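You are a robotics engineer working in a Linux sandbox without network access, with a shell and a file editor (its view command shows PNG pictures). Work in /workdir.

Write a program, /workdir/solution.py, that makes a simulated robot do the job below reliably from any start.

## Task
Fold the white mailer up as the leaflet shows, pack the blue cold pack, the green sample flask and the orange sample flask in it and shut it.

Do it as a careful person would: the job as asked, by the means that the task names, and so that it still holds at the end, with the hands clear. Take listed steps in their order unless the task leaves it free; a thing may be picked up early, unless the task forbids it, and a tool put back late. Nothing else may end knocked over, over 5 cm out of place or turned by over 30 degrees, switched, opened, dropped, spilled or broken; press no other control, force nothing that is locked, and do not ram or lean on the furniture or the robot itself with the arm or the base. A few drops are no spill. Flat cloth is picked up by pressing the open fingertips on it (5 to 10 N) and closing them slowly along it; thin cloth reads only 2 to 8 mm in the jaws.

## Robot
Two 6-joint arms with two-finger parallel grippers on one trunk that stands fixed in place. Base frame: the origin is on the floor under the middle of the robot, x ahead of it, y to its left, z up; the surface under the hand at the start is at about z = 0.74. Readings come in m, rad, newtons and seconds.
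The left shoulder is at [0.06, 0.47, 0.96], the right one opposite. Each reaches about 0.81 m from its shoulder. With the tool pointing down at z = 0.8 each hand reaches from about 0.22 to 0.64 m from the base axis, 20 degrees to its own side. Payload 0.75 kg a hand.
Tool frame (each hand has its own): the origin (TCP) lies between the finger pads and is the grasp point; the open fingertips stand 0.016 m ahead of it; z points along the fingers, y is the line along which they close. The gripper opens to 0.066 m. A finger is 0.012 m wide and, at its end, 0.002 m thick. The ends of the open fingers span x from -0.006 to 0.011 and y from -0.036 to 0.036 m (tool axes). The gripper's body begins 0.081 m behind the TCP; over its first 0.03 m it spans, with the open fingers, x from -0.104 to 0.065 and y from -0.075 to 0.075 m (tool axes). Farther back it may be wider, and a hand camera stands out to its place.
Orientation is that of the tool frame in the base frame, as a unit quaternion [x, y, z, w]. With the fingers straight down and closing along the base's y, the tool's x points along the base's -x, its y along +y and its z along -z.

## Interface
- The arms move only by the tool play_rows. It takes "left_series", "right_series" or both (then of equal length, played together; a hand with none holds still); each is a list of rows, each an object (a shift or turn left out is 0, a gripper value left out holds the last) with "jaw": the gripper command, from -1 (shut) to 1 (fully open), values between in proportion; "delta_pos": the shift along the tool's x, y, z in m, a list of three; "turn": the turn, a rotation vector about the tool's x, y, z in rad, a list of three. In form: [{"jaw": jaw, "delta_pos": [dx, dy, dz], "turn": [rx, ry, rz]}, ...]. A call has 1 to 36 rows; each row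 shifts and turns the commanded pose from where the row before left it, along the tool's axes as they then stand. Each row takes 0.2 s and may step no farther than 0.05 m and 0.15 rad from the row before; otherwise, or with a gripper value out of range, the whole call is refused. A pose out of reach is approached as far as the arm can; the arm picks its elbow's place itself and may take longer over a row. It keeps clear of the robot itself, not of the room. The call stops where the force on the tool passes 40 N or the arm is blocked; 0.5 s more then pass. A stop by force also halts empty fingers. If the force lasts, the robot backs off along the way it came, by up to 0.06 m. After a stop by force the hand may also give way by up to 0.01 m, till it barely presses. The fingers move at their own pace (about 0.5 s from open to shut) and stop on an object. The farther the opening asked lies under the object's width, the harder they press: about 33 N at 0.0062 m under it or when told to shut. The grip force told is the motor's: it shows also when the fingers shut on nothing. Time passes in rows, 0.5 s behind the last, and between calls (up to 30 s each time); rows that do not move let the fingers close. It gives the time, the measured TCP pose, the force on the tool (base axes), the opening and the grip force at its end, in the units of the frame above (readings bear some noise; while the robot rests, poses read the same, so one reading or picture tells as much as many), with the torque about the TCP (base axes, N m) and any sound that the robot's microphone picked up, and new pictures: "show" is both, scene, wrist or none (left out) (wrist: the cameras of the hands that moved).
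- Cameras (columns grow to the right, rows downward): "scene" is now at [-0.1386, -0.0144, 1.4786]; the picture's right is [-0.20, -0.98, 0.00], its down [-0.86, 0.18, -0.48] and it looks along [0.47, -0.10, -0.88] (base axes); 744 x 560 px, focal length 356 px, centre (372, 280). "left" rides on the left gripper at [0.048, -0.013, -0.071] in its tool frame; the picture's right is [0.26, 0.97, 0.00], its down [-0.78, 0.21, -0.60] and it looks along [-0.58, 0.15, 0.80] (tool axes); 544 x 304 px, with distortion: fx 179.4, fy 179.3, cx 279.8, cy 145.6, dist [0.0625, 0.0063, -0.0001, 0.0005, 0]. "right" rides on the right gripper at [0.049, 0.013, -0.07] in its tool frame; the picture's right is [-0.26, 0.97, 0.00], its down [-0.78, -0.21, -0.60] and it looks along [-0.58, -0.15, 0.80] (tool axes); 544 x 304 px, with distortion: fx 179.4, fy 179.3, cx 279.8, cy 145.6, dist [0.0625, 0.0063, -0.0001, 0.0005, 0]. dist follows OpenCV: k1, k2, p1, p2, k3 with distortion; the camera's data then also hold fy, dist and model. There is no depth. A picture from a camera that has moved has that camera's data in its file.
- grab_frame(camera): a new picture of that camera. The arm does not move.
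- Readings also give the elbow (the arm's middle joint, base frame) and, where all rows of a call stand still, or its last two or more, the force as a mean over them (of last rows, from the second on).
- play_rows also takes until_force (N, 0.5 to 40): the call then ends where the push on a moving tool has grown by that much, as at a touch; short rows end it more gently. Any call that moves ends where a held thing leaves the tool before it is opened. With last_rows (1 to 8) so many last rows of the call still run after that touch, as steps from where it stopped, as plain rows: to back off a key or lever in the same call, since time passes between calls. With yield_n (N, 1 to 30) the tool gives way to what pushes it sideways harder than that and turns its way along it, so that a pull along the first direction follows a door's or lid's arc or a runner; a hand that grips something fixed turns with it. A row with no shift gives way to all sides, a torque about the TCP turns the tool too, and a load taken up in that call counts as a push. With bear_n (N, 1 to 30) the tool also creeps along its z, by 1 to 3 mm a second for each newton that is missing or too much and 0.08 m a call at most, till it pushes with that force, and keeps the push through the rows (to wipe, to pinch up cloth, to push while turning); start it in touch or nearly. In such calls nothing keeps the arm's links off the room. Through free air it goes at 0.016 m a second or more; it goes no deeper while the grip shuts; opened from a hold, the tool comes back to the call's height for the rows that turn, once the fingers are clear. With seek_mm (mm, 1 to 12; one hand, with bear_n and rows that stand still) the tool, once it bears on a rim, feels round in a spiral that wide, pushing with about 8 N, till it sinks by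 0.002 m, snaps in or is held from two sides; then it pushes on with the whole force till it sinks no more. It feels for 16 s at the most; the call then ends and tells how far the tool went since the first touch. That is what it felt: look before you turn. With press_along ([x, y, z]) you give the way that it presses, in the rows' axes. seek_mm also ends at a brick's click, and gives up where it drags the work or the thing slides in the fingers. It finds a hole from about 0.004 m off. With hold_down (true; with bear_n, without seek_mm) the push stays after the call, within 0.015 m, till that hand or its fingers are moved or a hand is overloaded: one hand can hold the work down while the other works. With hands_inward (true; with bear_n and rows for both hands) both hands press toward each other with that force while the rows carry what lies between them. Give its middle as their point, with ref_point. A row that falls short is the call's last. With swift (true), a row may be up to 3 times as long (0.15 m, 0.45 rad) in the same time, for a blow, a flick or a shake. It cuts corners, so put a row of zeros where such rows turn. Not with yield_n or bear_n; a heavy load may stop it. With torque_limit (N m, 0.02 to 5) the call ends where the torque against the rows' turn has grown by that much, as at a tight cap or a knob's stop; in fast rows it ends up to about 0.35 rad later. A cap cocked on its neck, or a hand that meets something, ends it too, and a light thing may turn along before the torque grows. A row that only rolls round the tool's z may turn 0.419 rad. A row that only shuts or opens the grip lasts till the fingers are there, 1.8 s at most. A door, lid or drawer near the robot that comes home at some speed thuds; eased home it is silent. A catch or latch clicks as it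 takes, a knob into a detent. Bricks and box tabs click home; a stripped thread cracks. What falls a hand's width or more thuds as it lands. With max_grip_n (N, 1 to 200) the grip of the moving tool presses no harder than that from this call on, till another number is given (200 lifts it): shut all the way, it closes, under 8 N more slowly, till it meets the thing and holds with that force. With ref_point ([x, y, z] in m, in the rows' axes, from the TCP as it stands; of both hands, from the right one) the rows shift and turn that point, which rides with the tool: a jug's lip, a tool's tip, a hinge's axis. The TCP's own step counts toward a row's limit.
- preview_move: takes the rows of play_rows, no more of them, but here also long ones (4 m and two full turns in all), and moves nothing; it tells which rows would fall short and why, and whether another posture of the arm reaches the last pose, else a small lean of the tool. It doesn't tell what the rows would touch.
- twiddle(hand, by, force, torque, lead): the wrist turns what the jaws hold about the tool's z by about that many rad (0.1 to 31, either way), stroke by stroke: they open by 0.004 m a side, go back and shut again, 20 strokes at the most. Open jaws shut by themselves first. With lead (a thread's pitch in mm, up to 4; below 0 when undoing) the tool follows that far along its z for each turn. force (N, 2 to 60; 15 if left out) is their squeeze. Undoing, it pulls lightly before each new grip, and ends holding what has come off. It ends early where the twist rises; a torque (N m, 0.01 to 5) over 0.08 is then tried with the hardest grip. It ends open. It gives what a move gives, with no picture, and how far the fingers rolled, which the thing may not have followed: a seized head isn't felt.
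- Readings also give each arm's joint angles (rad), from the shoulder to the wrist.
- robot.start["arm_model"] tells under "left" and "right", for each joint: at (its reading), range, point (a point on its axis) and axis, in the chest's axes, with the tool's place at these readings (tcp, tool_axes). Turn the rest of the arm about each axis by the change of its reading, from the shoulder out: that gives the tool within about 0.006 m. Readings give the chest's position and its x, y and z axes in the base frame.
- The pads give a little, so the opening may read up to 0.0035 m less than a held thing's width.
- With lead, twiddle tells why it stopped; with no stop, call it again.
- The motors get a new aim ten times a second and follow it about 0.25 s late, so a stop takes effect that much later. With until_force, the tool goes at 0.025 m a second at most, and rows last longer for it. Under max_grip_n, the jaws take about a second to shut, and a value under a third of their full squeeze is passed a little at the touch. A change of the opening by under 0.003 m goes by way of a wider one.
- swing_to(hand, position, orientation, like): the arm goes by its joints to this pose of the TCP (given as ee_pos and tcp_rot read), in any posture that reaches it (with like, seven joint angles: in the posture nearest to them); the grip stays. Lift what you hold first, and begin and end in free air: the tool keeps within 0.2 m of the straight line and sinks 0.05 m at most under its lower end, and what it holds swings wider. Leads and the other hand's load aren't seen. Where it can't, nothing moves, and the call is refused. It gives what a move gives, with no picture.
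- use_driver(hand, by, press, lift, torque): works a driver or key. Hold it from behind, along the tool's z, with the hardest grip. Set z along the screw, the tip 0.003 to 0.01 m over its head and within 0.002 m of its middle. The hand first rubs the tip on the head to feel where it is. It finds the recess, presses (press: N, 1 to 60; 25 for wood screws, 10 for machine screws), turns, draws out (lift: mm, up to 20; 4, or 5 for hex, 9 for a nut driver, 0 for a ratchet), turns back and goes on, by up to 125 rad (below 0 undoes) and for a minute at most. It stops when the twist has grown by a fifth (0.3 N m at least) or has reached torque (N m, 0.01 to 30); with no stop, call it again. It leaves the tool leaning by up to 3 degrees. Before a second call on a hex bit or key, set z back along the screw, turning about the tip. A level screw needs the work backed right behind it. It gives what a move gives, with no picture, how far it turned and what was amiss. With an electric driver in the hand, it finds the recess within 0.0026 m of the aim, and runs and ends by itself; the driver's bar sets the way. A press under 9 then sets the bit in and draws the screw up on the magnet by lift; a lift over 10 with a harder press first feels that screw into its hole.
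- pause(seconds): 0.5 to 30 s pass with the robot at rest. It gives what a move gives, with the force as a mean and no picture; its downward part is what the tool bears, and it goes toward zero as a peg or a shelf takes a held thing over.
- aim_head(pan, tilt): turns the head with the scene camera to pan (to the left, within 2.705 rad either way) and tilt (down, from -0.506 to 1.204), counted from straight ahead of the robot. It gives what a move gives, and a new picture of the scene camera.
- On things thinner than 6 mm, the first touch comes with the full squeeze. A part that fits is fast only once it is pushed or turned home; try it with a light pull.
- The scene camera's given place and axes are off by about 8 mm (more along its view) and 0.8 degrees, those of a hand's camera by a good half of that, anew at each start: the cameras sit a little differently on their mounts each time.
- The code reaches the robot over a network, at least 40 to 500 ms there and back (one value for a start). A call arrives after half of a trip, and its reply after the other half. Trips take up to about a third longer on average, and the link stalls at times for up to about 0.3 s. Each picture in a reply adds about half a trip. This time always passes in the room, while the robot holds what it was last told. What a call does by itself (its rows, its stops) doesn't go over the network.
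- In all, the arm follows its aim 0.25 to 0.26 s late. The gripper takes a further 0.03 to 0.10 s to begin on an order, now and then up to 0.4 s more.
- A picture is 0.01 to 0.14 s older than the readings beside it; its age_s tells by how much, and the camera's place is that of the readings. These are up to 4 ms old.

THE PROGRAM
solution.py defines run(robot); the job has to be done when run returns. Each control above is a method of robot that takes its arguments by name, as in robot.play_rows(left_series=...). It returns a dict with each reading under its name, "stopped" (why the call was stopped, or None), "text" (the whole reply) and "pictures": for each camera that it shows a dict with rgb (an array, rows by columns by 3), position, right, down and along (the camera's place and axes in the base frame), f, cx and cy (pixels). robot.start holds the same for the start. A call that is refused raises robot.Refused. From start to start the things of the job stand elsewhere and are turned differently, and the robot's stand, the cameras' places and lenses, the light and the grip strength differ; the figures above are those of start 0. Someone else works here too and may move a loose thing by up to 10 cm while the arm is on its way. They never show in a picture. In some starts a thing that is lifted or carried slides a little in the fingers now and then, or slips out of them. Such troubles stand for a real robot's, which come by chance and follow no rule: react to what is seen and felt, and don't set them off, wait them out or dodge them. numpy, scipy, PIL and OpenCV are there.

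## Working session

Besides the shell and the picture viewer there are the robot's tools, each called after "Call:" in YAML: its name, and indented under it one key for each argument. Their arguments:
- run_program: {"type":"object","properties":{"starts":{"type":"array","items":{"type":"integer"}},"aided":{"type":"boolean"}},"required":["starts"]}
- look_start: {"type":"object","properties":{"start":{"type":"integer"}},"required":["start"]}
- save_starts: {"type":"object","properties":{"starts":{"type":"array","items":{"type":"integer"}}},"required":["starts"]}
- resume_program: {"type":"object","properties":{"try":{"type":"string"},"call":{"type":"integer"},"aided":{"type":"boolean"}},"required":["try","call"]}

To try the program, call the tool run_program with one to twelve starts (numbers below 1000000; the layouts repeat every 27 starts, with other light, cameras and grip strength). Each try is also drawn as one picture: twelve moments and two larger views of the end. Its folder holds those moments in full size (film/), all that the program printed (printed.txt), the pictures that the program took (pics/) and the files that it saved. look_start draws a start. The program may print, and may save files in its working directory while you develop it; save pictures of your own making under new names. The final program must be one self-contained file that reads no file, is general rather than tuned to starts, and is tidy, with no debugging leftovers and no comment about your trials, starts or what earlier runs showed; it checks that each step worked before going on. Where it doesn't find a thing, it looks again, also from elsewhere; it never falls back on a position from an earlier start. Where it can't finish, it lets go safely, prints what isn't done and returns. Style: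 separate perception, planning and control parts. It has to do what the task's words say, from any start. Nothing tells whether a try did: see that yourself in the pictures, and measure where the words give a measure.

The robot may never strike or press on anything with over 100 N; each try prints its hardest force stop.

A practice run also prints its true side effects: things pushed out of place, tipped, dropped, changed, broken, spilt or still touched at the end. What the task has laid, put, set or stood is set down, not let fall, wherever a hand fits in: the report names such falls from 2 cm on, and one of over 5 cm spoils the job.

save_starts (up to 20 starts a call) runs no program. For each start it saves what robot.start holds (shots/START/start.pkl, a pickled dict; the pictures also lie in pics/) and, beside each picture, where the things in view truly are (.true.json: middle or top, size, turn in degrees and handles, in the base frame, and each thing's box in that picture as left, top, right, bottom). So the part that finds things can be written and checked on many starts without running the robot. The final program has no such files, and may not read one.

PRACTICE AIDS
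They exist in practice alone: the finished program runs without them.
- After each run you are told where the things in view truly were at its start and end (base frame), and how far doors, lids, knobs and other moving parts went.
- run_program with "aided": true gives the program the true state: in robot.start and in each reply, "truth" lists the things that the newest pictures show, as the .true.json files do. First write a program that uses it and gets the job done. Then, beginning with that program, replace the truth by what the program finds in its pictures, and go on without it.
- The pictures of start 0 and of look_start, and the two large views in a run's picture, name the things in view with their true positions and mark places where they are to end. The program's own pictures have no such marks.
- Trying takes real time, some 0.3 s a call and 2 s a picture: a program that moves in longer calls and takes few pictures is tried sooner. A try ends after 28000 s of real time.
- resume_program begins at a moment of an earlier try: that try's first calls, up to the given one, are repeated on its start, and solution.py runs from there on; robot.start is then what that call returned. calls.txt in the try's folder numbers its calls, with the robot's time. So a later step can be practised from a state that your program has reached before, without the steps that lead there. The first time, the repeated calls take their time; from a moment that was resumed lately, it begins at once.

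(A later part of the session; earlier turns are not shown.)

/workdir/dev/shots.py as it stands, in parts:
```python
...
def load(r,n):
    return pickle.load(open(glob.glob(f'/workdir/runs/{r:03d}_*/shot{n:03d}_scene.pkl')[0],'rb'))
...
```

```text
truly, at the end (base frame, m): white mailer middle [0.359, -0.086, 0.741], turned -92.0 degrees; green sample flask middle [0.363, -0.056, 0.752], turned -2.0 degrees; yellow cream spout middle [0.291, 0.262, 0.76], turned -55.0 degrees; white mailer left wall top middle [0.363, 0.004, 0.816], turned to 92.0 degrees (shut 90.0, open 0.0); white mailer left outer wall middle [0.363, 0.007, 0.779], turned to 89.6 degrees (shut 90.0, open 0.0); milk tank middle [0.515, 0.245, 0.782], turned -90.0 degrees; white mailer left inner wall middle [0.363, 0.0, 0.779], turned to 87.4 degrees (shut 90.0, open 0.0); white mailer right wall top middle [0.355, -0.176, 0.816], turned to 90.5 degrees (shut 90.0, open 0.0); orange float middle [0.325, 0.415, 0.75], turned -90.0 degrees; brass bowl nut middle [0.215, 0.4, 0.746], turned -180.0 degrees; white mailer right outer wall middle [0.355, -0.18, 0.779], turned to 89.6 degrees (shut 90.0, open 0.0); white mailer lid middle [0.36, -0.086, 0.814], turned to 92.0 degrees (shut 90.0, open 0.0); white mailer right inner wall middle [0.356, -0.173, 0.78], turned to 89.0 degrees (shut 90.0, open 0.0); white mailer right lid wing middle [0.358, -0.166, 0.786], turned to 94.7 degrees (shut 90.0, open 0.0); blue float chamber middle [0.47, 0.415, 0.758], turned -90.0 degrees; white mailer front wall middle [0.297, -0.084, 0.779], turned to 84.5 degrees (shut 90.0, open 0.0)
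truly, parts that move: white mailer right wall top turns from 90 (shut) to 0 (open) degrees: 0 at the start, -0.1 to 93.1 on the way, 90.5 at the end; white mailer right back ear turns from 90 (shut) to 0 (open) degrees: 0 at the start, -71 to 157.3 on the way, 89.5 at the end; white mailer right outer wall turns from 90 (shut) to 0 (open) degrees: -0 at the start, -1.2 to 90.3 on the way, 89.6 at the end; white mailer right inner wall turns from 90 (shut) to 0 (open) degrees: 0 at the start, -0.1 to 108.6 on the way, 89 at the end; white mailer right lid wing turns from 90 (shut) to 0 (open) degrees: 0 at the start, -8.2 to 172 on the way, 94.7 at the end; white mailer right front ear turns from 90 (shut) to 0 (open) degrees: -0 at the start, -0 to 144.3 on the way, 89.5 at the end; white mailer left inner wall turns from 90 (shut) to 0 (open) degrees: 0 at the start, 0 to 109.6 on the way, 87.4 at the end; white mailer left wall top turns from 90 (shut) to 0 (open) degrees: 0 at the start, -0.9 to 97.8 on the way, 92 at the end
The mailer is folded, packed and shut.

start 3006: the program ran to its end; ended at 705 s after 446 calls; force stops 0; side effects: none; picture: runs/127_start3006/film.png
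truly, at the start (base frame, m): white mailer middle [0.305, -0.211, 0.741], turned -81.0 degrees; blue cold pack middle [0.386, 0.087, 0.748], turned -21.0 degrees; white mailer inside top [0.309, -0.211, 0.743], turned -81.0 degrees; green sample flask middle [0.511, 0.048, 0.749], turned -105.0 degrees; orange sample flask middle [0.444, -0.449, 0.749], turned -114.0 degrees; white mailer left inner wall middle [0.273, -0.002, 0.741], turned to 0.0 degrees (shut 90.0, open 0.0); white mailer left wall top middle [0.279, -0.042, 0.741], turned to 0.0 degrees (shut 90.0, open 0.0); white mailer left back ear middle [0.381, -0.082, 0.741], turned to 0.0 degrees (shut 90.0, open 0.0); white mailer right outer wall middle [0.325, -0.341, 0.741], turned to -0.0 degrees (shut 90.0, open 0.0); white mailer right wall top middle [0.331, -0.381, 0.741], turned to 0.0 degrees (shut 90.0, open 0.0); white mailer right front ear middle [0.229, -0.341, 0.741], turned to -0.0 degrees (shut 90.0, open 0.0); white mailer left outer wall middle [0.285, -0.082, 0.741], turned to -0.0 degrees (shut 90.0, open 0.0); white mailer right inner wall middle [0.337, -0.421, 0.741], turned to 0.0 degrees (shut 90.0, open 0.0); white mailer left lid wing middle [0.477, -0.074, 0.741], turned to 0.0 degrees (shut 90.0, open 0.0); white mailer right back ear middle [0.417, -0.312, 0.741], turned to 0.0 degrees (shut 90.0, open 0.0); white mailer front wall middle [0.21, -0.226, 0.741], turned to -0.0 degrees (shut 90.0, open 0.0)
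truly, at the end (base frame, m): white mailer middle [0.352, -0.081, 0.741], turned -91.0 degrees; white mailer inside top [0.356, -0.081, 0.743], turned -91.0 degrees; green sample flask middle [0.356, -0.05, 0.752], turned -1.0 degrees; yellow cream spout middle [0.291, 0.262, 0.76], turned -55.0 degrees; white mailer left wall top middle [0.354, 0.01, 0.816], turned to 91.5 degrees (shut 90.0, open 0.0); white mailer left outer wall middle [0.354, 0.013, 0.779], turned to 89.6 degrees (shut 90.0, open 0.0); white mailer left inner wall middle [0.354, 0.006, 0.779], turned to 88.0 degrees (shut 90.0, open 0.0); milk tank middle [0.515, 0.245, 0.782], turned -90.0 degrees; white mailer left back ear middle [0.388, 0.009, 0.779], turned to 89.5 degrees (shut 90.0, open 0.0); orange float middle [0.325, 0.415, 0.75], turned -90.0 degrees; white mailer right wall top middle [0.351, -0.171, 0.817], turned to 90.0 degrees (shut 90.0, open 0.0); brass bowl nut middle [0.215, 0.4, 0.746], turned -180.0 degrees; white mailer lid middle [0.357, -0.081, 0.814], turned to 94.3 degrees (shut 90.0, open 0.0); white mailer right outer wall middle [0.351, -0.174, 0.779], turned to 89.6 degrees (shut 90.0, open 0.0); white mailer right inner wall middle [0.351, -0.167, 0.78], turned to 89.5 degrees (shut 90.0, open 0.0); white mailer right lid wing middle [0.357, -0.161, 0.786], turned to 93.3 degrees (shut 90.0, open 0.0)
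truly, parts that move: white mailer left inner wall turns from 90 (shut) to 0 (open) degrees: 0 at the start, -0.6 to 110.2 on the way, 88 at the end; white mailer left wall top turns from 90 (shut) to 0 (open) degrees: 0 at the start, -0.6 to 98.4 on the way, 91.5 at the end; white mailer left back ear turns from 90 (shut) to 0 (open) degrees: 0 at the start, -71.9 to 134.9 on the way, 89.5 at the end; white mailer right outer wall turns from 90 (shut) to 0 (open) degrees: -0 at the start, -0.4 to 90.3 on the way, 89.6 at the end; white mailer right wall top turns from 90 (shut) to 0 (open) degrees: 0 at the start, -0.2 to 95.7 on the way, 90 at the end; white mailer right front ear turns from 90 (shut) to 0 (open) degrees: -0 at the start, -0 to 163.3 on the way, 89.5 at the end; white mailer left outer wall turns from 90 (shut) to 0 (open) degrees: -0 at the start, -0.4 to 90.3 on the way, 89.6 at the end; white mailer right inner wall turns from 90 (shut) to 0 (open) degrees: 0 at the start, -0.2 to 110.4 on the way, 89.5 at the end
The mailer is folded, packed and shut.

start 3007: the program ran to its end; ended at 805 s after 470 calls; force stops 0; side effects: none; picture: runs/127_start3007/film.png
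truly, at the start (base frame, m): white mailer middle [0.267, -0.203, 0.741], turned -111.0 degrees; blue cold pack middle [0.404, 0.1, 0.748], turned -4.0 degrees; white mailer inside top [0.271, -0.205, 0.743], turned -111.0 degrees; green sample flask middle [0.524, -0.016, 0.749], turned -99.0 degrees; orange sample flask middle [0.52, -0.485, 0.749], turned -129.0 degrees; white mailer left inner wall middle [0.343, -0.005, 0.741], turned to 0.0 degrees (shut 90.0, open 0.0); white mailer left wall top middle [0.328, -0.043, 0.741], turned to 0.0 degrees (shut 90.0, open 0.0); white mailer left outer wall middle [0.314, -0.081, 0.741], turned to -0.0 degrees (shut 90.0, open 0.0); white mailer left front ear middle [0.22, -0.06, 0.741], turned to -0.0 degrees (shut 90.0, open 0.0); white mailer right lid wing middle [0.406, -0.375, 0.741], turned to 0.0 degrees (shut 90.0, open 0.0); white mailer left back ear middle [0.397, -0.129, 0.741], turned to 0.0 degrees (shut 90.0, open 0.0); white mailer right back ear middle [0.314, -0.346, 0.741], turned to 0.0 degrees (shut 90.0, open 0.0); white mailer front wall middle [0.177, -0.169, 0.741], turned to -0.0 degrees (shut 90.0, open 0.0); white mailer lid middle [0.446, -0.272, 0.741], turned to -0.0 degrees (shut 90.0, open 0.0); white mailer tuck flap middle [0.531, -0.305, 0.741], turned to -0.0 degrees (shut 90.0, open 0.0); white mailer right wall top middle [0.205, -0.364, 0.741], turned to 0.0 degrees (shut 90.0, open 0.0)
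truly, at the end (base frame, m): white mailer middle [0.357, -0.084, 0.741], turned -90.0 degrees; blue cold pack middle [0.352, -0.118, 0.751], turned -3.0 degrees; green sample flask middle [0.356, -0.054, 0.752], turned 0.0 degrees; yellow cream spout middle [0.291, 0.262, 0.76], turned -55.0 degrees; white mailer left wall top middle [0.357, 0.006, 0.816], turned to 92.5 degrees (shut 90.0, open 0.0); white mailer left outer wall middle [0.357, 0.009, 0.779], turned to 89.6 degrees (shut 90.0, open 0.0); white mailer left inner wall middle [0.357, 0.002, 0.779], turned to 86.9 degrees (shut 90.0, open 0.0); milk tank middle [0.515, 0.245, 0.782], turned -90.0 degrees; orange float middle [0.325, 0.415, 0.75], turned -90.0 degrees; white mailer right wall top middle [0.358, -0.175, 0.816], turned to 90.6 degrees (shut 90.0, open 0.0); brass bowl nut middle [0.215, 0.4, 0.746], turned 180.0 degrees; white mailer lid middle [0.358, -0.084, 0.814], turned to 91.3 degrees (shut 90.0, open 0.0); white mailer right outer wall middle [0.358, -0.178, 0.779], turned to 89.6 degrees (shut 90.0, open 0.0); white mailer right inner wall middle [0.358, -0.171, 0.779], turned to 88.8 degrees (shut 90.0, open 0.0); white mailer right lid wing middle [0.36, -0.164, 0.786], turned to 94.4 degrees (shut 90.0, open 0.0); blue float chamber middle [0.47, 0.415, 0.758], turned -90.0 degrees
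truly, parts that move: white mailer left inner wall turns from 90 (shut) to 0 (open) degrees: 0 at the start, 0 to 110.2 on the way, 86.9 at the end; white mailer left wall top turns from 90 (shut) to 0 (open) degrees: 0 at the start, -1.1 to 98.1 on the way, 92.5 at the end; white mailer left outer wall turns from 90 (shut) to 0 (open) degrees: -0 at the start, -2.1 to 90.4 on the way, 89.6 at the end; white mailer left front ear turns from 90 (shut) to 0 (open) degrees: -0 at the start, -0 to 158.9 on the way, 89.5 at the end; white mailer right lid wing turns from 90 (shut) to 0 (open) degrees: 0 at the start, -8.9 to 172 on the way, 94.4 at the end; white mailer left back ear turns from 90 (shut) to 0 (open) degrees: 0 at the start, -67.5 to 137.8 on the way, 89.5 at the end; white mailer right back ear turns from 90 (shut) to 0 (open) degrees: 0 at the start, -67.5 to 156.5 on the way, 89.5 at the end; white mailer front wall turns from 90 (shut) to 0 (open) degrees: -0 at the start, -0 to 91.7 on the way, 84.6 at the end
The mailer is folded, packed and shut.

start 3008: the program ran to its end; ended at 793 s after 429 calls; force stops 0; side effects: none; picture: runs/127_start3008/film.png
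truly, at the start (base frame, m): white mailer middle [0.284, -0.203, 0.741], turned -80.0 degrees; blue cold pack middle [0.348, 0.092, 0.748], turned -22.0 degrees; white mailer inside top [0.288, -0.203, 0.743], turned -80.0 degrees; green sample flask middle [0.458, 0.056, 0.749], turned -54.0 degrees; orange sample flask middle [0.501, -0.425, 0.749], turned -112.0 degrees; white mailer right inner wall middle [0.32, -0.413, 0.741], turned to 0.0 degrees (shut 90.0, open 0.0); white mailer right wall top middle [0.313, -0.373, 0.741], turned to 0.0 degrees (shut 90.0, open 0.0); white mailer right back ear middle [0.397, -0.302, 0.741], turned to 0.0 degrees (shut 90.0, open 0.0); white mailer right outer wall middle [0.306, -0.333, 0.741], turned to -0.0 degrees (shut 90.0, open 0.0); white mailer left inner wall middle [0.248, 0.006, 0.741], turned to 0.0 degrees (shut 90.0, open 0.0); white mailer left wall top middle [0.255, -0.034, 0.741], turned to 0.0 degrees (shut 90.0, open 0.0); white mailer left outer wall middle [0.262, -0.074, 0.741], turned to -0.0 degrees (shut 90.0, open 0.0); white mailer left back ear middle [0.358, -0.073, 0.741], turned to 0.0 degrees (shut 90.0, open 0.0); white mailer right lid wing middle [0.491, -0.28, 0.741], turned to 0.0 degrees (shut 90.0, open 0.0); white mailer right front ear middle [0.21, -0.334, 0.741], turned to -0.0 degrees (shut 90.0, open 0.0); white mailer left lid wing middle [0.454, -0.063, 0.741], turned to 0.0 degrees (shut 90.0, open 0.0)
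truly, at the end (base frame, m): white mailer middle [0.36, -0.088, 0.741], turned -91.0 degrees; white mailer inside top [0.364, -0.088, 0.743], turned -91.0 degrees; green sample flask middle [0.365, -0.055, 0.752], turned -2.0 degrees; orange sample flask middle [0.365, -0.109, 0.769], turned -1.0 degrees; yellow cream spout middle [0.291, 0.262, 0.76], turned -55.0 degrees; white mailer left wall top middle [0.362, 0.002, 0.816], turned to 92.6 degrees (shut 90.0, open 0.0); white mailer left outer wall middle [0.362, 0.005, 0.779], turned to 89.6 degrees (shut 90.0, open 0.0); milk tank middle [0.515, 0.245, 0.782], turned -90.0 degrees; white mailer left inner wall middle [0.362, -0.002, 0.779], turned to 86.8 degrees (shut 90.0, open 0.0); white mailer right wall top middle [0.359, -0.179, 0.816], turned to 90.4 degrees (shut 90.0, open 0.0); orange float middle [0.325, 0.415, 0.75], turned -90.0 degrees; brass bowl nut middle [0.215, 0.4, 0.746], turned 180.0 degrees; white mailer right outer wall middle [0.358, -0.182, 0.779], turned to 89.6 degrees (shut 90.0, open 0.0); white mailer lid middle [0.362, -0.088, 0.814], turned to 92.7 degrees (shut 90.0, open 0.0); white mailer right inner wall middle [0.359, -0.175, 0.78], turned to 89.0 degrees (shut 90.0, open 0.0); white mailer right lid wing middle [0.362, -0.168, 0.786], turned to 94.9 degrees (shut 90.0, open 0.0)
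truly, parts that move: white mailer right inner wall turns from 90 (shut) to 0 (open) degrees: 0 at the start, -0.2 to 110.1 on the way, 89 at the end; white mailer right wall top turns from 90 (shut) to 0 (open) degrees: 0 at the start, -0.2 to 96.2 on the way, 90.4 at the end; white mailer right back ear turns from 90 (shut) to 0 (open) degrees: 0 at the start, -72.7 to 153.2 on the way, 89.5 at the end; white mailer right outer wall turns from 90 (shut) to 0 (open) degrees: -0 at the start, -0 to 90.3 on the way, 89.6 at the end; white mailer left inner wall turns from 90 (shut) to 0 (open) degrees: 0 at the start, 0 to 109.9 on the way, 86.8 at the end; white mailer left wall top turns from 90 (shut) to 0 (open) degrees: 0 at the start, -0.4 to 97.8 on the way, 92.6 at the end; white mailer left outer wall turns from 90 (shut) to 0 (open) degrees: -0 at the start, -0.7 to 90.4 on the way, 89.6 at the end; white mailer left back ear turns from 90 (shut) to 0 (open) degrees: 0 at the start, -72.7 to 140.2 on the way, 89.5 at the end
The mailer is folded, packed and shut.

start 3009: the program ran to its end; ended at 725 s after 446 calls; force stops 0; side effects: none; picture: runs/127_start3009/film.png
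truly, at the start (base frame, m): white mailer middle [0.283, -0.229, 0.741], turned -101.0 degrees; blue cold pack middle [0.413, 0.09, 0.748], turned 28.0 degrees; white mailer inside top [0.287, -0.229, 0.743], turned -101.0 degrees; green sample flask middle [0.537, 0.027, 0.749], turned -93.0 degrees; orange sample flask middle [0.542, -0.463, 0.749], turned -80.0 degrees; white mailer left inner wall middle [0.322, -0.02, 0.741], turned to 0.0 degrees (shut 90.0, open 0.0); white mailer left wall top middle [0.315, -0.06, 0.741], turned to 0.0 degrees (shut 90.0, open 0.0); white mailer left outer wall middle [0.307, -0.1, 0.741], turned to -0.0 degrees (shut 90.0, open 0.0); white mailer left back ear middle [0.398, -0.132, 0.741], turned to 0.0 degrees (shut 90.0, open 0.0); white mailer right back ear middle [0.354, -0.361, 0.741], turned to 0.0 degrees (shut 90.0, open 0.0); white mailer left front ear middle [0.211, -0.097, 0.741], turned to -0.0 degrees (shut 90.0, open 0.0); white mailer right outer wall middle [0.258, -0.357, 0.741], turned to -0.0 degrees (shut 90.0, open 0.0); white mailer back wall middle [0.378, -0.247, 0.741], turned to -0.0 degrees (shut 90.0, open 0.0); white mailer right wall top middle [0.251, -0.398, 0.741], turned to 0.0 degrees (shut 90.0, open 0.0); white mailer right lid wing middle [0.45, -0.372, 0.741], turned to 0.0 degrees (shut 90.0, open 0.0); white mailer left lid wing middle [0.491, -0.156, 0.741], turned to 0.0 degrees (shut 90.0, open 0.0)
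truly, at the end (base frame, m): white mailer middle [0.353, -0.081, 0.741], turned -91.0 degrees; green sample flask middle [0.353, -0.048, 0.752], turned 0.0 degrees; yellow cream spout middle [0.291, 0.262, 0.76], turned -55.0 degrees; white mailer left wall top middle [0.354, 0.01, 0.816], turned to 92.9 degrees (shut 90.0, open 0.0); white mailer left outer wall middle [0.354, 0.013, 0.779], turned to 89.6 degrees (shut 90.0, open 0.0); white mailer left inner wall middle [0.353, 0.006, 0.779], turned to 86.5 degrees (shut 90.0, open 0.0); milk tank middle [0.515, 0.245, 0.782], turned -90.0 degrees; white mailer left back ear middle [0.387, 0.009, 0.778], turned to 89.5 degrees (shut 90.0, open 0.0); orange float middle [0.325, 0.415, 0.75], turned -90.0 degrees; white mailer right wall top middle [0.352, -0.171, 0.816], turned to 90.6 degrees (shut 90.0, open 0.0); brass bowl nut middle [0.215, 0.4, 0.746], turned 180.0 degrees; white mailer lid middle [0.356, -0.081, 0.814], turned to 94.0 degrees (shut 90.0, open 0.0); white mailer right outer wall middle [0.351, -0.174, 0.779], turned to 89.6 degrees (shut 90.0, open 0.0); white mailer right inner wall middle [0.352, -0.167, 0.779], turned to 88.8 degrees (shut 90.0, open 0.0); white mailer right lid wing middle [0.357, -0.161, 0.786], turned to 94.0 degrees (shut 90.0, open 0.0); blue float chamber middle [0.47, 0.415, 0.758], turned -90.0 degrees
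truly, parts that move: white mailer left inner wall turns from 90 (shut) to 0 (open) degrees: 0 at the start, 0 to 109.9 on the way, 86.5 at the end; white mailer left wall top turns from 90 (shut) to 0 (open) degrees: 0 at the start, -0.6 to 98.3 on the way, 92.9 at the end; white mailer left outer wall turns from 90 (shut) to 0 (open) degrees: -0 at the start, -1.5 to 90.3 on the way, 89.6 at the end; white mailer left back ear turns from 90 (shut) to 0 (open) degrees: 0 at the start, -68.2 to 141.9 on the way, 89.5 at the end; white mailer right back ear turns from 90 (shut) to 0 (open) degrees: 0 at the start, -68.2 to 153 on the way, 89.5 at the end; white mailer left front ear turns from 90 (shut) to 0 (open) degrees: -0 at the start, -0 to 163.4 on the way, 89.5 at the end; white mailer right outer wall turns from 90 (shut) to 0 (open) degrees: -0 at the start, -0.2 to 90.3 on the way, 89.6 at the end; white mailer back wall turns from 90 (shut) to 0 (open) degrees: -0 at the start, -0.8 to 160.2 on the way, 88.3 at the end
The mailer is folded, packed and shut.

start 3010: the program ran to its end; ended at 681 s after 436 calls; force stops 0; side effects: none; picture: runs/127_start3010/film.png
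truly, at the start (base frame, m): white mailer middle [0.295, -0.243, 0.741], turned -92.0 degrees; blue cold pack middle [0.355, 0.093, 0.748], turned 11.0 degrees; white mailer inside top [0.299, -0.243, 0.743], turned -92.0 degrees; green sample flask middle [0.508, -0.024, 0.749], turned -65.0 degrees; orange sample flask middle [0.545, -0.453, 0.749], turned -124.0 degrees; white mailer left inner wall middle [0.303, -0.031, 0.741], turned to 0.0 degrees (shut 90.0, open 0.0); white mailer left wall top middle [0.301, -0.071, 0.741], turned to 0.0 degrees (shut 90.0, open 0.0); white mailer left outer wall middle [0.3, -0.112, 0.741], turned to -0.0 degrees (shut 90.0, open 0.0); white mailer left front ear middle [0.204, -0.123, 0.741], turned to -0.0 degrees (shut 90.0, open 0.0); white mailer left back ear middle [0.394, -0.13, 0.741], turned to 0.0 degrees (shut 90.0, open 0.0); white mailer right outer wall middle [0.291, -0.374, 0.741], turned to -0.0 degrees (shut 90.0, open 0.0); white mailer right wall top middle [0.289, -0.414, 0.741], turned to 0.0 degrees (shut 90.0, open 0.0); white mailer right front ear middle [0.196, -0.356, 0.741], turned to -0.0 degrees (shut 90.0, open 0.0); white mailer left lid wing middle [0.49, -0.139, 0.741], turned to 0.0 degrees (shut 90.0, open 0.0); white mailer front wall middle [0.199, -0.239, 0.741], turned to -0.0 degrees (shut 90.0, open 0.0); white mailer right back ear middle [0.386, -0.362, 0.741], turned to 0.0 degrees (shut 90.0, open 0.0)
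truly, at the end (base frame, m): blue cold pack middle [0.346, -0.121, 0.751], turned -3.0 degrees; yellow cream spout middle [0.291, 0.262, 0.76], turned -55.0 degrees; white mailer left wall top middle [0.348, 0.003, 0.816], turned to 92.1 degrees (shut 90.0, open 0.0); white mailer left outer wall middle [0.348, 0.006, 0.779], turned to 89.6 degrees (shut 90.0, open 0.0); white mailer left inner wall middle [0.348, -0.001, 0.779], turned to 87.4 degrees (shut 90.0, open 0.0); milk tank middle [0.515, 0.245, 0.782], turned -90.0 degrees; white mailer right wall top middle [0.34, -0.178, 0.817], turned to 88.1 degrees (shut 90.0, open 0.0); orange float middle [0.325, 0.415, 0.75], turned -90.0 degrees; brass bowl nut middle [0.215, 0.4, 0.746], turned -180.0 degrees; white mailer right outer wall middle [0.339, -0.181, 0.779], turned to 89.6 degrees (shut 90.0, open 0.0); white mailer lid middle [0.347, -0.088, 0.814], turned to 93.6 degrees (shut 90.0, open 0.0); white mailer right inner wall middle [0.34, -0.174, 0.78], turned to 91.3 degrees (shut 90.0, open 0.0); white mailer right lid wing middle [0.345, -0.168, 0.786], turned to 94.0 degrees (shut 90.0, open 0.0); white mailer tuck flap middle [0.289, -0.085, 0.778], turned to 85.7 degrees (shut 90.0, open 0.0); white mailer front wall middle [0.281, -0.085, 0.779], turned to 84.5 degrees (shut 90.0, open 0.0); blue float chamber middle [0.47, 0.415, 0.758], turned -90.0 degrees
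truly, parts that move: white mailer left inner wall turns from 90 (shut) to 0 (open) degrees: 0 at the start, -0.4 to 109.8 on the way, 87.4 at the end; white mailer left wall top turns from 90 (shut) to 0 (open) degrees: 0 at the start, -0.8 to 98.2 on the way, 92.1 at the end; white mailer left outer wall turns from 90 (shut) to 0 (open) degrees: -0 at the start, -0.6 to 90.4 on the way, 89.6 at the end; white mailer left front ear turns from 90 (shut) to 0 (open) degrees: -0 at the start, -0 to 159.6 on the way, 89.5 at the end; white mailer left back ear turns from 90 (shut) to 0 (open) degrees: 0 at the start, -70.6 to 140.1 on the way, 89.5 at the end; white mailer right outer wall turns from 90 (shut) to 0 (open) degrees: -0 at the start, -0.6 to 90.3 on the way, 89.6 at the end; white mailer right wall top turns from 90 (shut) to 0 (open) degrees: 0 at the start, -0.2 to 96.4 on the way, 88.1 at the end; white mailer right front ear turns from 90 (shut) to 0 (open) degrees: -0 at the start, -0 to 153.7 on the way, 89.5 at the end
The mailer is folded, packed and shut.

start 3011: the program ran to its end; ended at 702 s after 452 calls; force stops 0; side effects: none; picture: runs/127_start3011/film.png
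truly, at the start (base frame, m): white mailer middle [0.305, -0.209, 0.741], turned -90.0 degrees; blue cold pack middle [0.378, 0.101, 0.748], turned -3.0 degrees; white mailer inside top [0.309, -0.209, 0.743], turned -90.0 degrees; green sample flask middle [0.512, 0.029, 0.749], turned -82.0 degrees; orange sample flask middle [0.557, -0.465, 0.749], turned -121.0 degrees; white mailer left inner wall middle [0.305, 0.003, 0.741], turned to 0.0 degrees (shut 90.0, open 0.0); white mailer left wall top middle [0.305, -0.037, 0.741], turned to 0.0 degrees (shut 90.0, open 0.0); white mailer left outer wall middle [0.305, -0.078, 0.741], turned to -0.0 degrees (shut 90.0, open 0.0); white mailer left back ear middle [0.4, -0.093, 0.741], turned to 0.0 degrees (shut 90.0, open 0.0); white mailer left front ear middle [0.21, -0.092, 0.741], turned to -0.0 degrees (shut 90.0, open 0.0); white mailer left lid wing middle [0.496, -0.099, 0.741], turned to 0.0 degrees (shut 90.0, open 0.0); white mailer back wall middle [0.402, -0.209, 0.741], turned to -0.0 degrees (shut 90.0, open 0.0); white mailer right wall top middle [0.305, -0.381, 0.741], turned to 0.0 degrees (shut 90.0, open 0.0); white mailer right inner wall middle [0.305, -0.421, 0.741], turned to 0.0 degrees (shut 90.0, open 0.0); white mailer right outer wall middle [0.305, -0.34, 0.741], turned to -0.0 degrees (shut 90.0, open 0.0); milk tank middle [0.515, 0.245, 0.782], turned -90.0 degrees
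truly, at the end (base frame, m): white mailer middle [0.362, -0.083, 0.741], turned -91.0 degrees; white mailer inside top [0.366, -0.083, 0.743], turned -91.0 degrees; green sample flask middle [0.364, -0.054, 0.752], turned -1.0 degrees; yellow cream spout middle [0.291, 0.262, 0.76], turned -55.0 degrees; white mailer left wall top middle [0.363, 0.007, 0.816], turned to 92.4 degrees (shut 90.0, open 0.0); milk tank middle [0.515, 0.245, 0.782], turned -90.0 degrees; white mailer left outer wall middle [0.363, 0.01, 0.779], turned to 89.6 degrees (shut 90.0, open 0.0); white mailer left inner wall middle [0.363, 0.003, 0.779], turned to 87.1 degrees (shut 90.0, open 0.0); orange float middle [0.325, 0.415, 0.75], turned -90.0 degrees; white mailer right wall top middle [0.361, -0.174, 0.816], turned to 91.1 degrees (shut 90.0, open 0.0); brass bowl nut middle [0.215, 0.4, 0.746], turned -180.0 degrees; white mailer right outer wall middle [0.361, -0.177, 0.779], turned to 89.6 degrees (shut 90.0, open 0.0); white mailer lid middle [0.364, -0.083, 0.814], turned to 92.7 degrees (shut 90.0, open 0.0); white mailer right inner wall middle [0.361, -0.17, 0.779], turned to 88.4 degrees (shut 90.0, open 0.0); white mailer right lid wing middle [0.365, -0.164, 0.786], turned to 93.3 degrees (shut 90.0, open 0.0); blue float chamber middle [0.47, 0.415, 0.758], turned -90.0 degrees
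truly, parts that move: white mailer left inner wall turns from 90 (shut) to 0 (open) degrees: 0 at the start, 0 to 109.2 on the way, 87.1 at the end; white mailer left wall top turns from 90 (shut) to 0 (open) degrees: 0 at the start, -0.3 to 98.2 on the way, 92.4 at the end; white mailer left outer wall turns from 90 (shut) to 0 (open) degrees: -0 at the start, -0.7 to 90.3 on the way, 89.6 at the end; white mailer left back ear turns from 90 (shut) to 0 (open) degrees: 0 at the start, -67.1 to 137.2 on the way, 89.5 at the end; white mailer left front ear turns from 90 (shut) to 0 (open) degrees: -0 at the start, -0 to 150.9 on the way, 89.5 at the end; white mailer left lid wing turns from 90 (shut) to 0 (open) degrees: 0 at the start, -9.5 to 172 on the way, 94.1 at the end; white mailer back wall turns from 90 (shut) to 0 (open) degrees: -0 at the start, -0.6 to 159.7 on the way, 89.6 at the end; white mailer right wall top turns from 90 (shut) to 0 (open) degrees: 0 at the start, -0.2 to 95.4 on the way, 91.1 at the end
The mailer is folded, packed and shut.
```

```bash
cd /workdir && ls runs/127_start3000 runs/127_start3000/film && ls runs/127_start3000/pics | tail -40 && tail -5 runs/127_start3000/calls.txt; cat runs/127_start30*/printed.txt
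```

```text
runs/127_start3000:
calls.txt
film
film.png
pics
printed.txt
solution.py

runs/127_start3000/film:
00_0s.png
01_68s.png
02_140s.png
03_289s.png
04_372s.png
05_456s.png
06_518s.png
07_560s.png
08_589s.png
09_637s.png
10_676s.png
11_739s.png
364_scene.json
364_scene.png
372_right.json
372_right.png
373_scene.json
373_scene.png
375_scene.json
375_scene.png
379_scene.json
379_scene.png
381_scene.json
381_scene.png
383_right.json
383_right.png
390_scene.json
390_scene.png
392_scene.json
392_scene.png
398_right.json
398_right.png
399_scene.json
399_scene.png
401_scene.json
401_scene.png
405_scene.json
405_scene.png
415_scene.json
415_scene.png
417_scene.json
417_scene.png
422_scene.json
422_scene.png
431_scene.json
431_scene.png
434_scene.json
434_scene.png
446_scene.json
446_scene.png
464_scene.json
464_scene.png
433 727.9 s play_rows
434 731.0 s play_rows
435 735.4 s play_rows
436 738.6 s play_rows
437 738.9 s grab_frame
The mailer is folded, packed and shut.
The mailer is folded, packed and shut.
The mailer is folded, packed and shut.
The mailer is folded, packed and shut.
The mailer is folded, packed and shut.
The mailer is folded, packed and shut.
The mailer is folded, packed and shut.
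The mailer is folded, packed and shut.
The mailer is folded, packed and shut.
The mailer is folded, packed and shut.
The mailer is folded, packed and shut.
The mailer is folded, packed and shut.
```

View /workdir/runs/127_start3000/film.png

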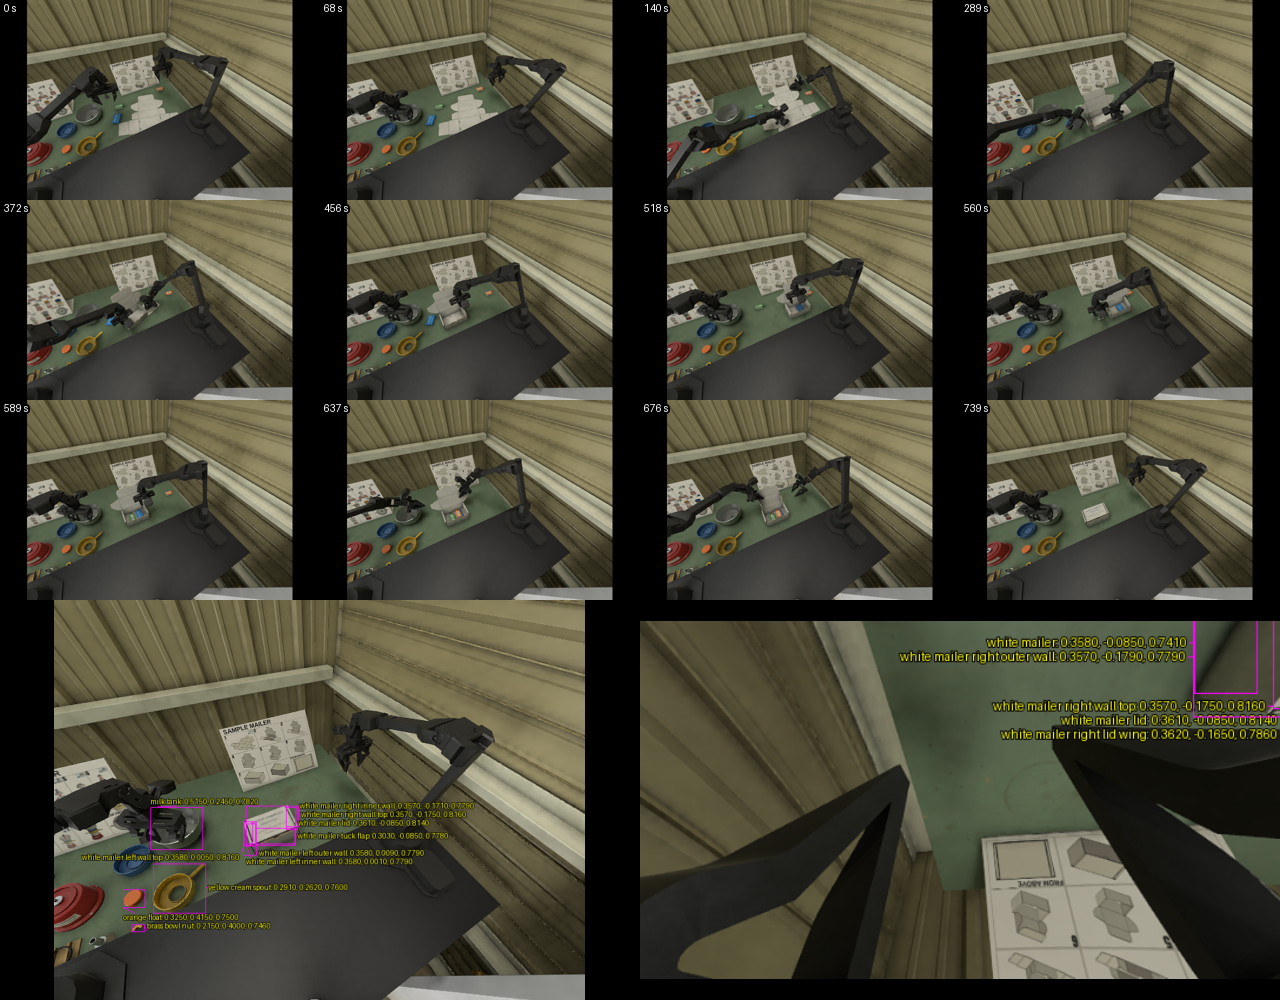

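```bash
cd /workdir && cat > dev/endm.py <<'E'
import sys,glob,json,numpy as np
from PIL import Image,ImageDraw
run=sys.argv[1]
ds=sorted(glob.glob(f'runs/{run}_start*'))
W,H=520,230
out=Image.new('RGB',(W*3,H*((len(ds)+2)//3)))
for i,d in enumerate(ds):
    r=sorted(glob.glob(d+'/pics/*_right.png'))[-1]; s=sorted(glob.glob(d+'/pics/*_scene.png'))[-1]
    c=json.load(open(s[:-3]+'json'))
    p=np.array([0.355,-0.085,0.79])-c['position']
    z=p@c['along']; u=c['cx']+c['f']*(p@c['right'])/z; v=c['cy']+c['f']*(p@c['down'])/z
    a=Image.open(r).convert('RGB').crop((110,0,450,290)).resize((270,230))
    b=Image.open(s).convert('RGB').crop((int(u-62),int(v-57),int(u+63),int(v+58))).resize((250,230),Image.LANCZOS)
    x,y=W*(i%3),H*(i//3)
    out.paste(a,(x,y)); out.paste(b,(x+270,y)); ImageDraw.Draw(out).text((x+3,y+3),d.split('start')[1],fill=(255,255,0))
out.save(f'tmp/endm_{run}.png')
E
python3 dev/endm.py 127
```

```text
(no output)
```

View /workdir/tmp/endm_127.png

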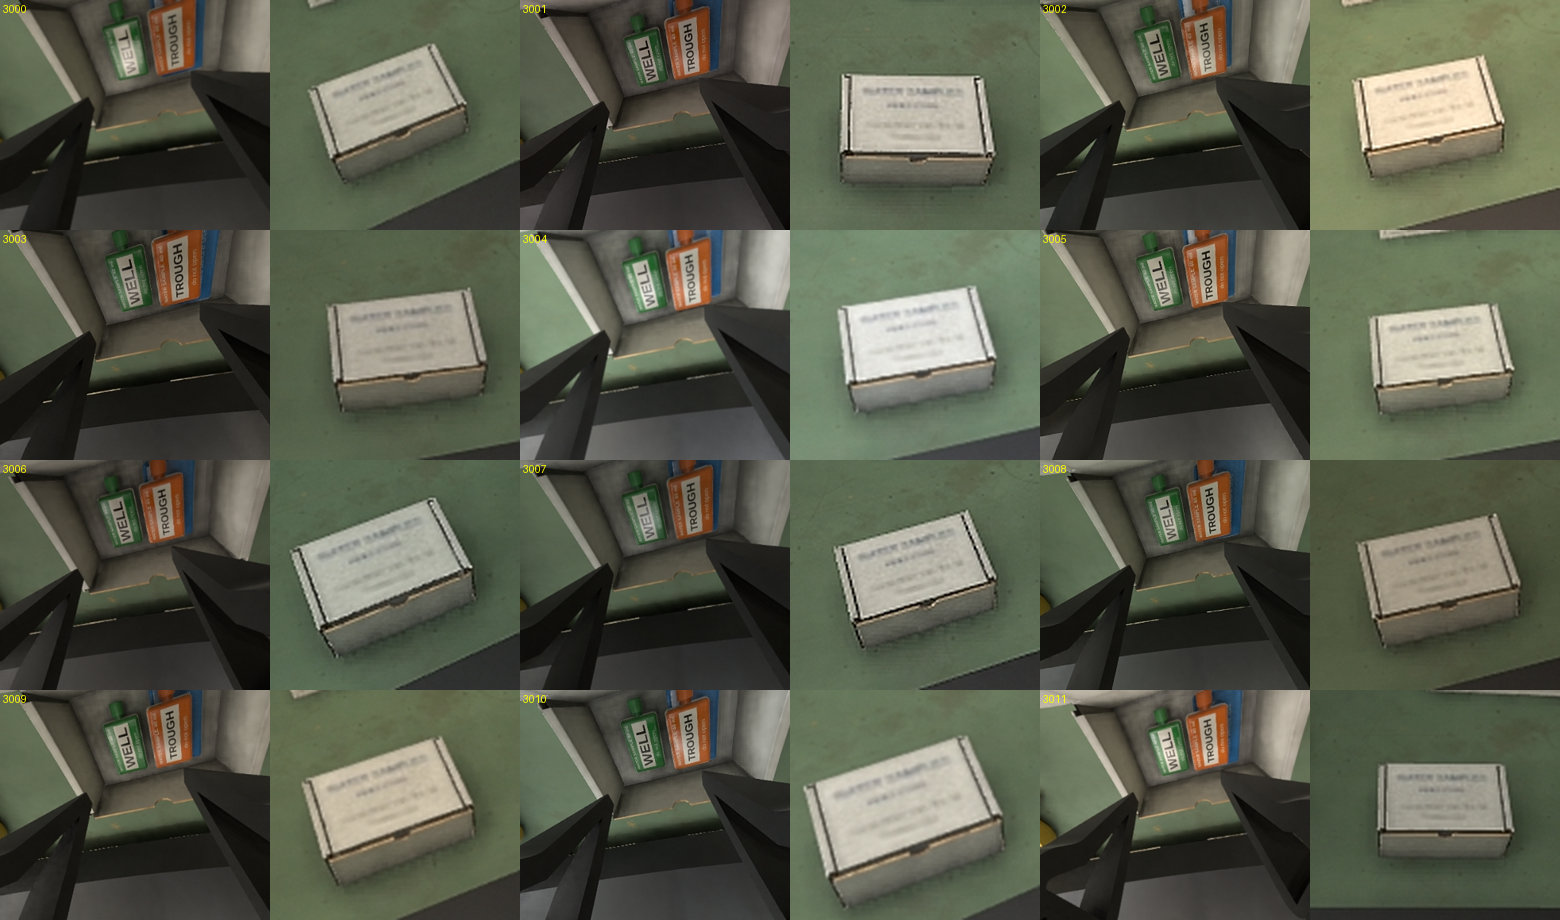

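```bash
cd /workdir && cut -d' ' -f4- runs/127_start30*/calls.txt | sort | uniq -c; for d in runs/127_start30*; do echo $d right: $(ls $d/pics/*_right.png | sed 's/.*pics.//;s/_.*//' | tr '\n' ' ') '|' left: $(ls $d/pics/*_left.png | sed 's/.*pics.//;s/_.*//' | tr '\n' ' '); done; cat runs/127_start3000/pics/398_right.json | head -c 900; cat src/4_ctrl.py
```

```text
   1052 grab_frame
   4321 play_rows
runs/127_start3000 right: 000 020 024 026 029 031 049 329 342 354 372 383 398 | left: 000 006 009 011 014 016 037 322 347
runs/127_start3001 right: 000 020 023 025 028 030 046 336 348 360 373 384 396 | left: 000 006 009 011 014 016 036 329 353
runs/127_start3002 right: 000 020 024 026 029 031 047 337 352 364 379 390 406 | left: 000 006 009 011 014 016 037 329 357
runs/127_start3003 right: 000 020 023 025 028 030 046 333 345 358 372 383 395 | left: 000 006 009 011 014 016 036 326 350
runs/127_start3004 right: 000 020 023 025 028 030 066 079 374 389 402 418 429 444 | left: 000 006 009 011 014 016 036 047 056 367 394
runs/127_start3005 right: 000 020 024 026 029 031 047 333 345 357 373 384 399 | left: 000 006 009 011 014 016 037 326 350
runs/127_start3006 right: 000 020 023 025 028 030 047 335 346 360 368 382 393 408 | left: 000 006 009 011 014 016 036 328 351
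runs/127_start3007 right: 000 020 024 026 029 031 047 059 344 359 363 371 386 397 414 | left: 000 006 009 011 014 016 037 337
runs/127_start3008 right: 000 020 024 026 029 031 049 328 339 351 365 376 391 | left: 000 006 009 011 014 016 037 321 344
runs/127_start3009 right: 000 020 023 025 028 030 046 337 353 367 379 390 404 | left: 000 006 009 011 014 016 036 330 358
runs/127_start3010 right: 000 020 023 025 028 030 047 327 341 345 353 364 375 392 | left: 000 006 009 011 014 016 036 320
runs/127_start3011 right: 000 020 023 025 028 030 047 348 361 374 388 399 414 | left: 000 006 009 011 014 016 036 341 366
{"position": [0.3992, -0.0764, 0.95], "right": [-0.2982, -0.9542, -0.0259], "down": [-0.7795, 0.2278, 0.5836], "along": [-0.5509, 0.1943, -0.8116], "f": 179.4, "cx": 279.8, "cy": 145.6, "fy": 179.3, "dist": [0.0625, 0.0063, -0.0001, 0.0005, 0], "model": "radial", "age_s": 0.028}

# ----------------------------------------------------------------------------------------
# Control
# ----------------------------------------------------------------------------------------

ROW_TIME = 0.2
SHUT, OPEN, FULL_GRIP = 0, 66, 200
ROW_SHIFT, ROW_TURN, ROWS_PER_CALL = 0.042, 0.135, 36
DOWN = np.diag([-1.0, 1.0, -1.0])
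TIP = np.array([0.004, 0, 0.017])


def hand_pose(position, heading=0, lean=0, toward=0, point=TIP):
    """The tool's pose with its point at a position.

    The hand's camera looks along the bearing heading and the jaws close across it; the
    fingers lean from straight down toward the bearing toward.
    """
    rotation = turn(turn(Z, toward) @ -Y, lean) @ turn(Z, heading) @ DOWN
    return frame(position - rotation @ point, rotation)


def fingertip(side, width=OPEN):
    """One fingertip in the tool's frame, with the jaws so many mm apart."""
    return TIP + side * width * MM / 2 * Y


def jaw_command(width):
    return float(np.clip(2 * width * MM / OPENING - 1, -1, 1))


class Arm:
    """One arm: where it is, where it is meant to go, and the rows queued for it.

    The joints are soft and have friction. So the motors are aimed ahead of the goal: by the
    friction's dead band in the direction of travel, and by the give that yields a wanted push.
    Openings of the jaws are given in mm.
    """

    STIFFNESS = np.array([43, 265, 227, 10.4, 37, 10.4])
    DEAD_BAND = np.array([5, 10, 6, 2, 2, 4]) * 1e-3

    def __init__(self, hand, start):
        self.hand, self.chain = hand, Chain(start, hand)
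        self.pushing_point, self.holds = TIP, None
        self.take(start)
        self.resync()

    def take(self, reply):
        rotation = Rotation.from_quat(reply[self.hand + "_tcp_rot"]).as_matrix()
        self.read = frame(reply[self.hand + "_ee_pos"], rotation)
        self.q = self.chain.read_joints(self.read, np.array(reply[self.hand + "_joint angles"])[Chain.JOINTS])
        self.force = np.array(reply[self.hand + "_ft_force"])
        self.width = reply[self.hand + "_grip_width"] / MM

    def resync(self):
        """Take the place where the arm has got to as its goal and as the motors' aim."""
        self.sent_q = self.aim_q = self.goal_q = self.q
        self.lead, self.push, self.rows = np.zeros(6), np.zeros(3), []

    def drop_rows(self):
        """Forget the queued rows, and take the place where the arm has got to as its goal."""
        self.rows, self.goal_q, self.aim_q = [], self.q, self.sent_q
        self.lead, self.push = np.zeros(6), np.zeros(3)

    @property
    def pose(self):
        return self.chain.true_pose(self.q)

    @property
    def tip(self):
        return carry(self.pose, TIP)

    @property
    def goal(self):
        return self.chain.true_pose(self.goal_q)

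    def _step(self, q, jaw=None):
        """Queue one step of the goal; it takes more than one row only where one is too short."""
        self.lead = np.clip(self.lead + 3 * (q - self.goal_q), -self.DEAD_BAND, self.DEAD_BAND)
        self.goal_q = q
        pose, jacobian, _ = self.chain.links(q)
        wrench = np.r_[self.push, np.cross(pose[:3, :3] @ self.pushing_point, self.push)]
        start, end = self.aim_q, q + self.lead + jacobian.T @ wrench / self.STIFFNESS
        step = gap(self.chain.read_pose(start), self.chain.read_pose(end))
        count = int(max(np.linalg.norm(step[:3]) / 0.048, np.linalg.norm(step[3:]) / 0.146)) + 1
        self.rows += [(start + share * (end - start), jaw) for share in np.arange(1, count + 1) / count]
        self.aim_q = end

    def send(self, count):
        """The first queued rows in the robot's form, as steps from the motors' last aim."""
        series = []
        for aim_q, jaw in self.rows[:count]:
            while True:
                step = inverse(self.chain.read_pose(self.sent_q)) @ self.chain.read_pose(aim_q)
                shift, rotation = step[:3, 3], to_rotvec(step[:3, :3])
                if np.linalg.norm(shift) < 0.0495 and np.linalg.norm(rotation) < 0.149:
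                    break
                aim_q = 0.9 * aim_q + 0.1 * self.sent_q
            self.sent_q = aim_q
            series.append({"delta_pos": shift.tolist(), "turn": rotation.tolist(),
                           **({} if jaw is None else {"jaw": jaw_command(jaw)})})
        return series

    def line(self, pose, speed=0.15, jaw=None, push=None, rows=1):
        """Queue a straight move of the tool, along which its push changes to the given force."""
        start, first_push = self.goal, self.push
        step = gap(start, pose)
        length, angle = np.linalg.norm(step.reshape(2, 3), axis=1)
        count = int(np.ceil(max(length / (speed * ROW_TIME), angle / ROW_TURN, rows)))
        for share in np.arange(1, count + 1) / count:
            q, miss = self.chain.joints(nudged(start, share * step), self.goal_q)
            require(miss < 3 * MM, f"the {self.hand} hand cannot reach {pose[:3, 3].round(3)}")
            if push is not None:
                self.push = first_push + share * (push - first_push)
            self._step(q, jaw)
        return self

    def shift(self, by, **how):
        return self.line(shifted(self.goal, by), **how)

    def withdraw(self, back):
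        """Queue a move back along the fingers, or upward where that is out of reach."""
        for way in (-self.goal[:3, 2], Z):
            if self.chain.joints(shifted(self.goal, back * way), self.goal_q)[1] < MM:
                return self.shift(back * way)
        return self

    def bear(self, push, rows=1):
        return self.line(self.goal, push=push, rows=rows)

    def swing(self, end, jaw=None):
        """Queue a move by the joints, through free air, to the joint angles end; at half the pace with a load."""
        path = np.linspace(self.goal_q, end, 25)
        poses = [self.chain.read_pose(q) for q in path]
        steps = np.array([gap(a, b) for a, b in zip(poses, poses[1:])])
        rows = (np.linalg.norm(steps.reshape(-1, 2, 3), axis=2) / [ROW_SHIFT, ROW_TURN]).max(1)
        rows = np.r_[0, np.cumsum(rows + 1e-6)] * (2 if self.holds else 1)
        for at in np.linspace(0, rows[-1], int(rows[-1]) + 2)[1:]:
            self._step(np.array([np.interp(at, rows, joint) for joint in path.T]), jaw)
        return self

    def wait(self, rows=1, jaw=None):
        self.rows += [(self.aim_q, jaw)] * rows
        return self

    def learn(self, share):
        """Put a share of what the last free move fell short by down to the motors' aim."""
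        self.sent_q = self.aim_q = self.aim_q - share * (self.goal_q - self.q)
        self.lead = np.clip(self.lead + 3 * (self.goal_q - self.q), -self.DEAD_BAND, self.DEAD_BAND)

    def miss(self):
        return np.linalg.norm(self.tip - carry(self.goal, TIP))

    def parts(self):
        return self.chain.parts(self.q, self.width)


def keep_in_step(*arms):
    count = max(len(arm.rows) for arm in arms)
    for arm in arms:
        arm.wait(count - len(arm.rows))


class Rig:
    """Both arms and the cameras."""

    def __init__(self, robot):
        self.robot, self.clicks = robot, 0
        self.arms = {hand: Arm(hand, robot.start) for hand in HANDS}
        pictures = robot.start["pictures"]
        self.mounts = {hand: find_mount(pictures[hand], inverse(arm.read) @ told_pose(pictures[hand]))
                       for hand, arm in self.arms.items()}
        self.scene_pose = told_pose(pictures["scene"])

    def _send(self, arms, options):
        aims = [arm.sent_q for arm in arms]
        series = {arm.hand + "_series": arm.send(ROWS_PER_CALL) for arm in arms}
        try:
            reply = self.robot.play_rows(**series, **options)
        except self.robot.Refused as refusal:
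            for arm, aim in zip(arms, aims):
                arm.sent_q = aim
            raise Trouble(f"a move was refused ({refusal})") from refusal
        self.clicks += reply["text"].count("click")
        for arm in self.arms.values():
            arm.take(reply)
        return reply

    def play(self, **options):
        """Play the queued rows of both arms. Returns why they were stopped, or None."""
        moving = [arm for arm in self.arms.values() if arm.rows]
        keep_in_step(*moving)
        for _ in range(len(moving[0].rows) + 8):
            reply = self._send(moving, options)
            stopped, done = reply["stopped"], ROWS_PER_CALL
            short = re.search(r"(left|right) hand out of reach\D*(\d+)", reply["text"])
            if stopped and ("left the tool" not in stopped or any(arm.holds in ITEMS for arm in moving)):
                break
            if stopped:
                # Card that springs off the fingers ends a call too, and slackens both arms: go on from there.
                done = int(re.search(r"row (\d+)", stopped)[1]) - 1
                for arm in self.arms.values():
                    arm.sent_q = arm.q
                    arm.wait()
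                    if arm not in moving:
                        self._send([arm.wait()], {})
                        arm.rows = []
            elif short:
                done = int(short[2])
                for arm in moving:
                    arm.sent_q = arm.q if arm.hand == short[1] else arm.rows[done - 1][0]
            for arm in moving:
                arm.rows = arm.rows[done:]
            if not moving[0].rows:
                return None
        for arm in self.arms.values():
            arm.resync()
        return stopped

    def act(self, **options):
        """Play rows that nothing should stop."""
        stopped = self.play(**options)
        require(not stopped, f"a move was {stopped}")

    def move(self, within=None):
        """Play rows that lead through free air; within is how many mm the fingertips may miss by."""
        moving = [arm for arm in self.arms.values() if arm.rows]
        for _ in range(4):
            self.act()
            off = [arm for arm in moving if within and arm.miss() > within * MM]
            for arm in moving:
                arm.learn(0.9 if arm in off else 0.3)
            if not off:
                return
            moving = [arm.shift(NONE) for arm in off]
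        self.act()

    def press(self, arm, force, within=3):
        """Play the queued rows, then have an arm bear down with a force."""
        for _ in range(4):
            if not arm.rows:
                if abs(force - arm.force[2]) < within:
                    return
                arm.bear(arm.push - np.clip(0.85 * (force - arm.force[2]), -12, 12) * Z)
            self.act()

    def follow(self, arm, strokes, speed=0.08, rows=1):
        """Lead a hand along strokes, with a halt after each. A stroke is a list of poses with openings."""
        for stroke in strokes:
            for pose, jaw in stroke:
                arm.line(pose, speed, jaw, rows=rows)
            self.act()

    def lower(self, arm, pose):
        """Lower a hand to a pose, or only till it touches down. A true touch is felt twice at one height."""
        for _ in range(4):
            height = arm.tip[2]
            arm.line(pose, 0.025)
            if not self.play(until_force=10) or height - arm.tip[2] < 3 * MM:
                return

    def view(self, camera):
        pose = self.scene_pose if camera == "scene" else self.arms[camera].pose @ self.mounts[camera]
        reply = self.robot.grab_frame(camera=camera)
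        self.clicks += reply["text"].count("click")
        return View(reply["pictures"][camera], pose)
```

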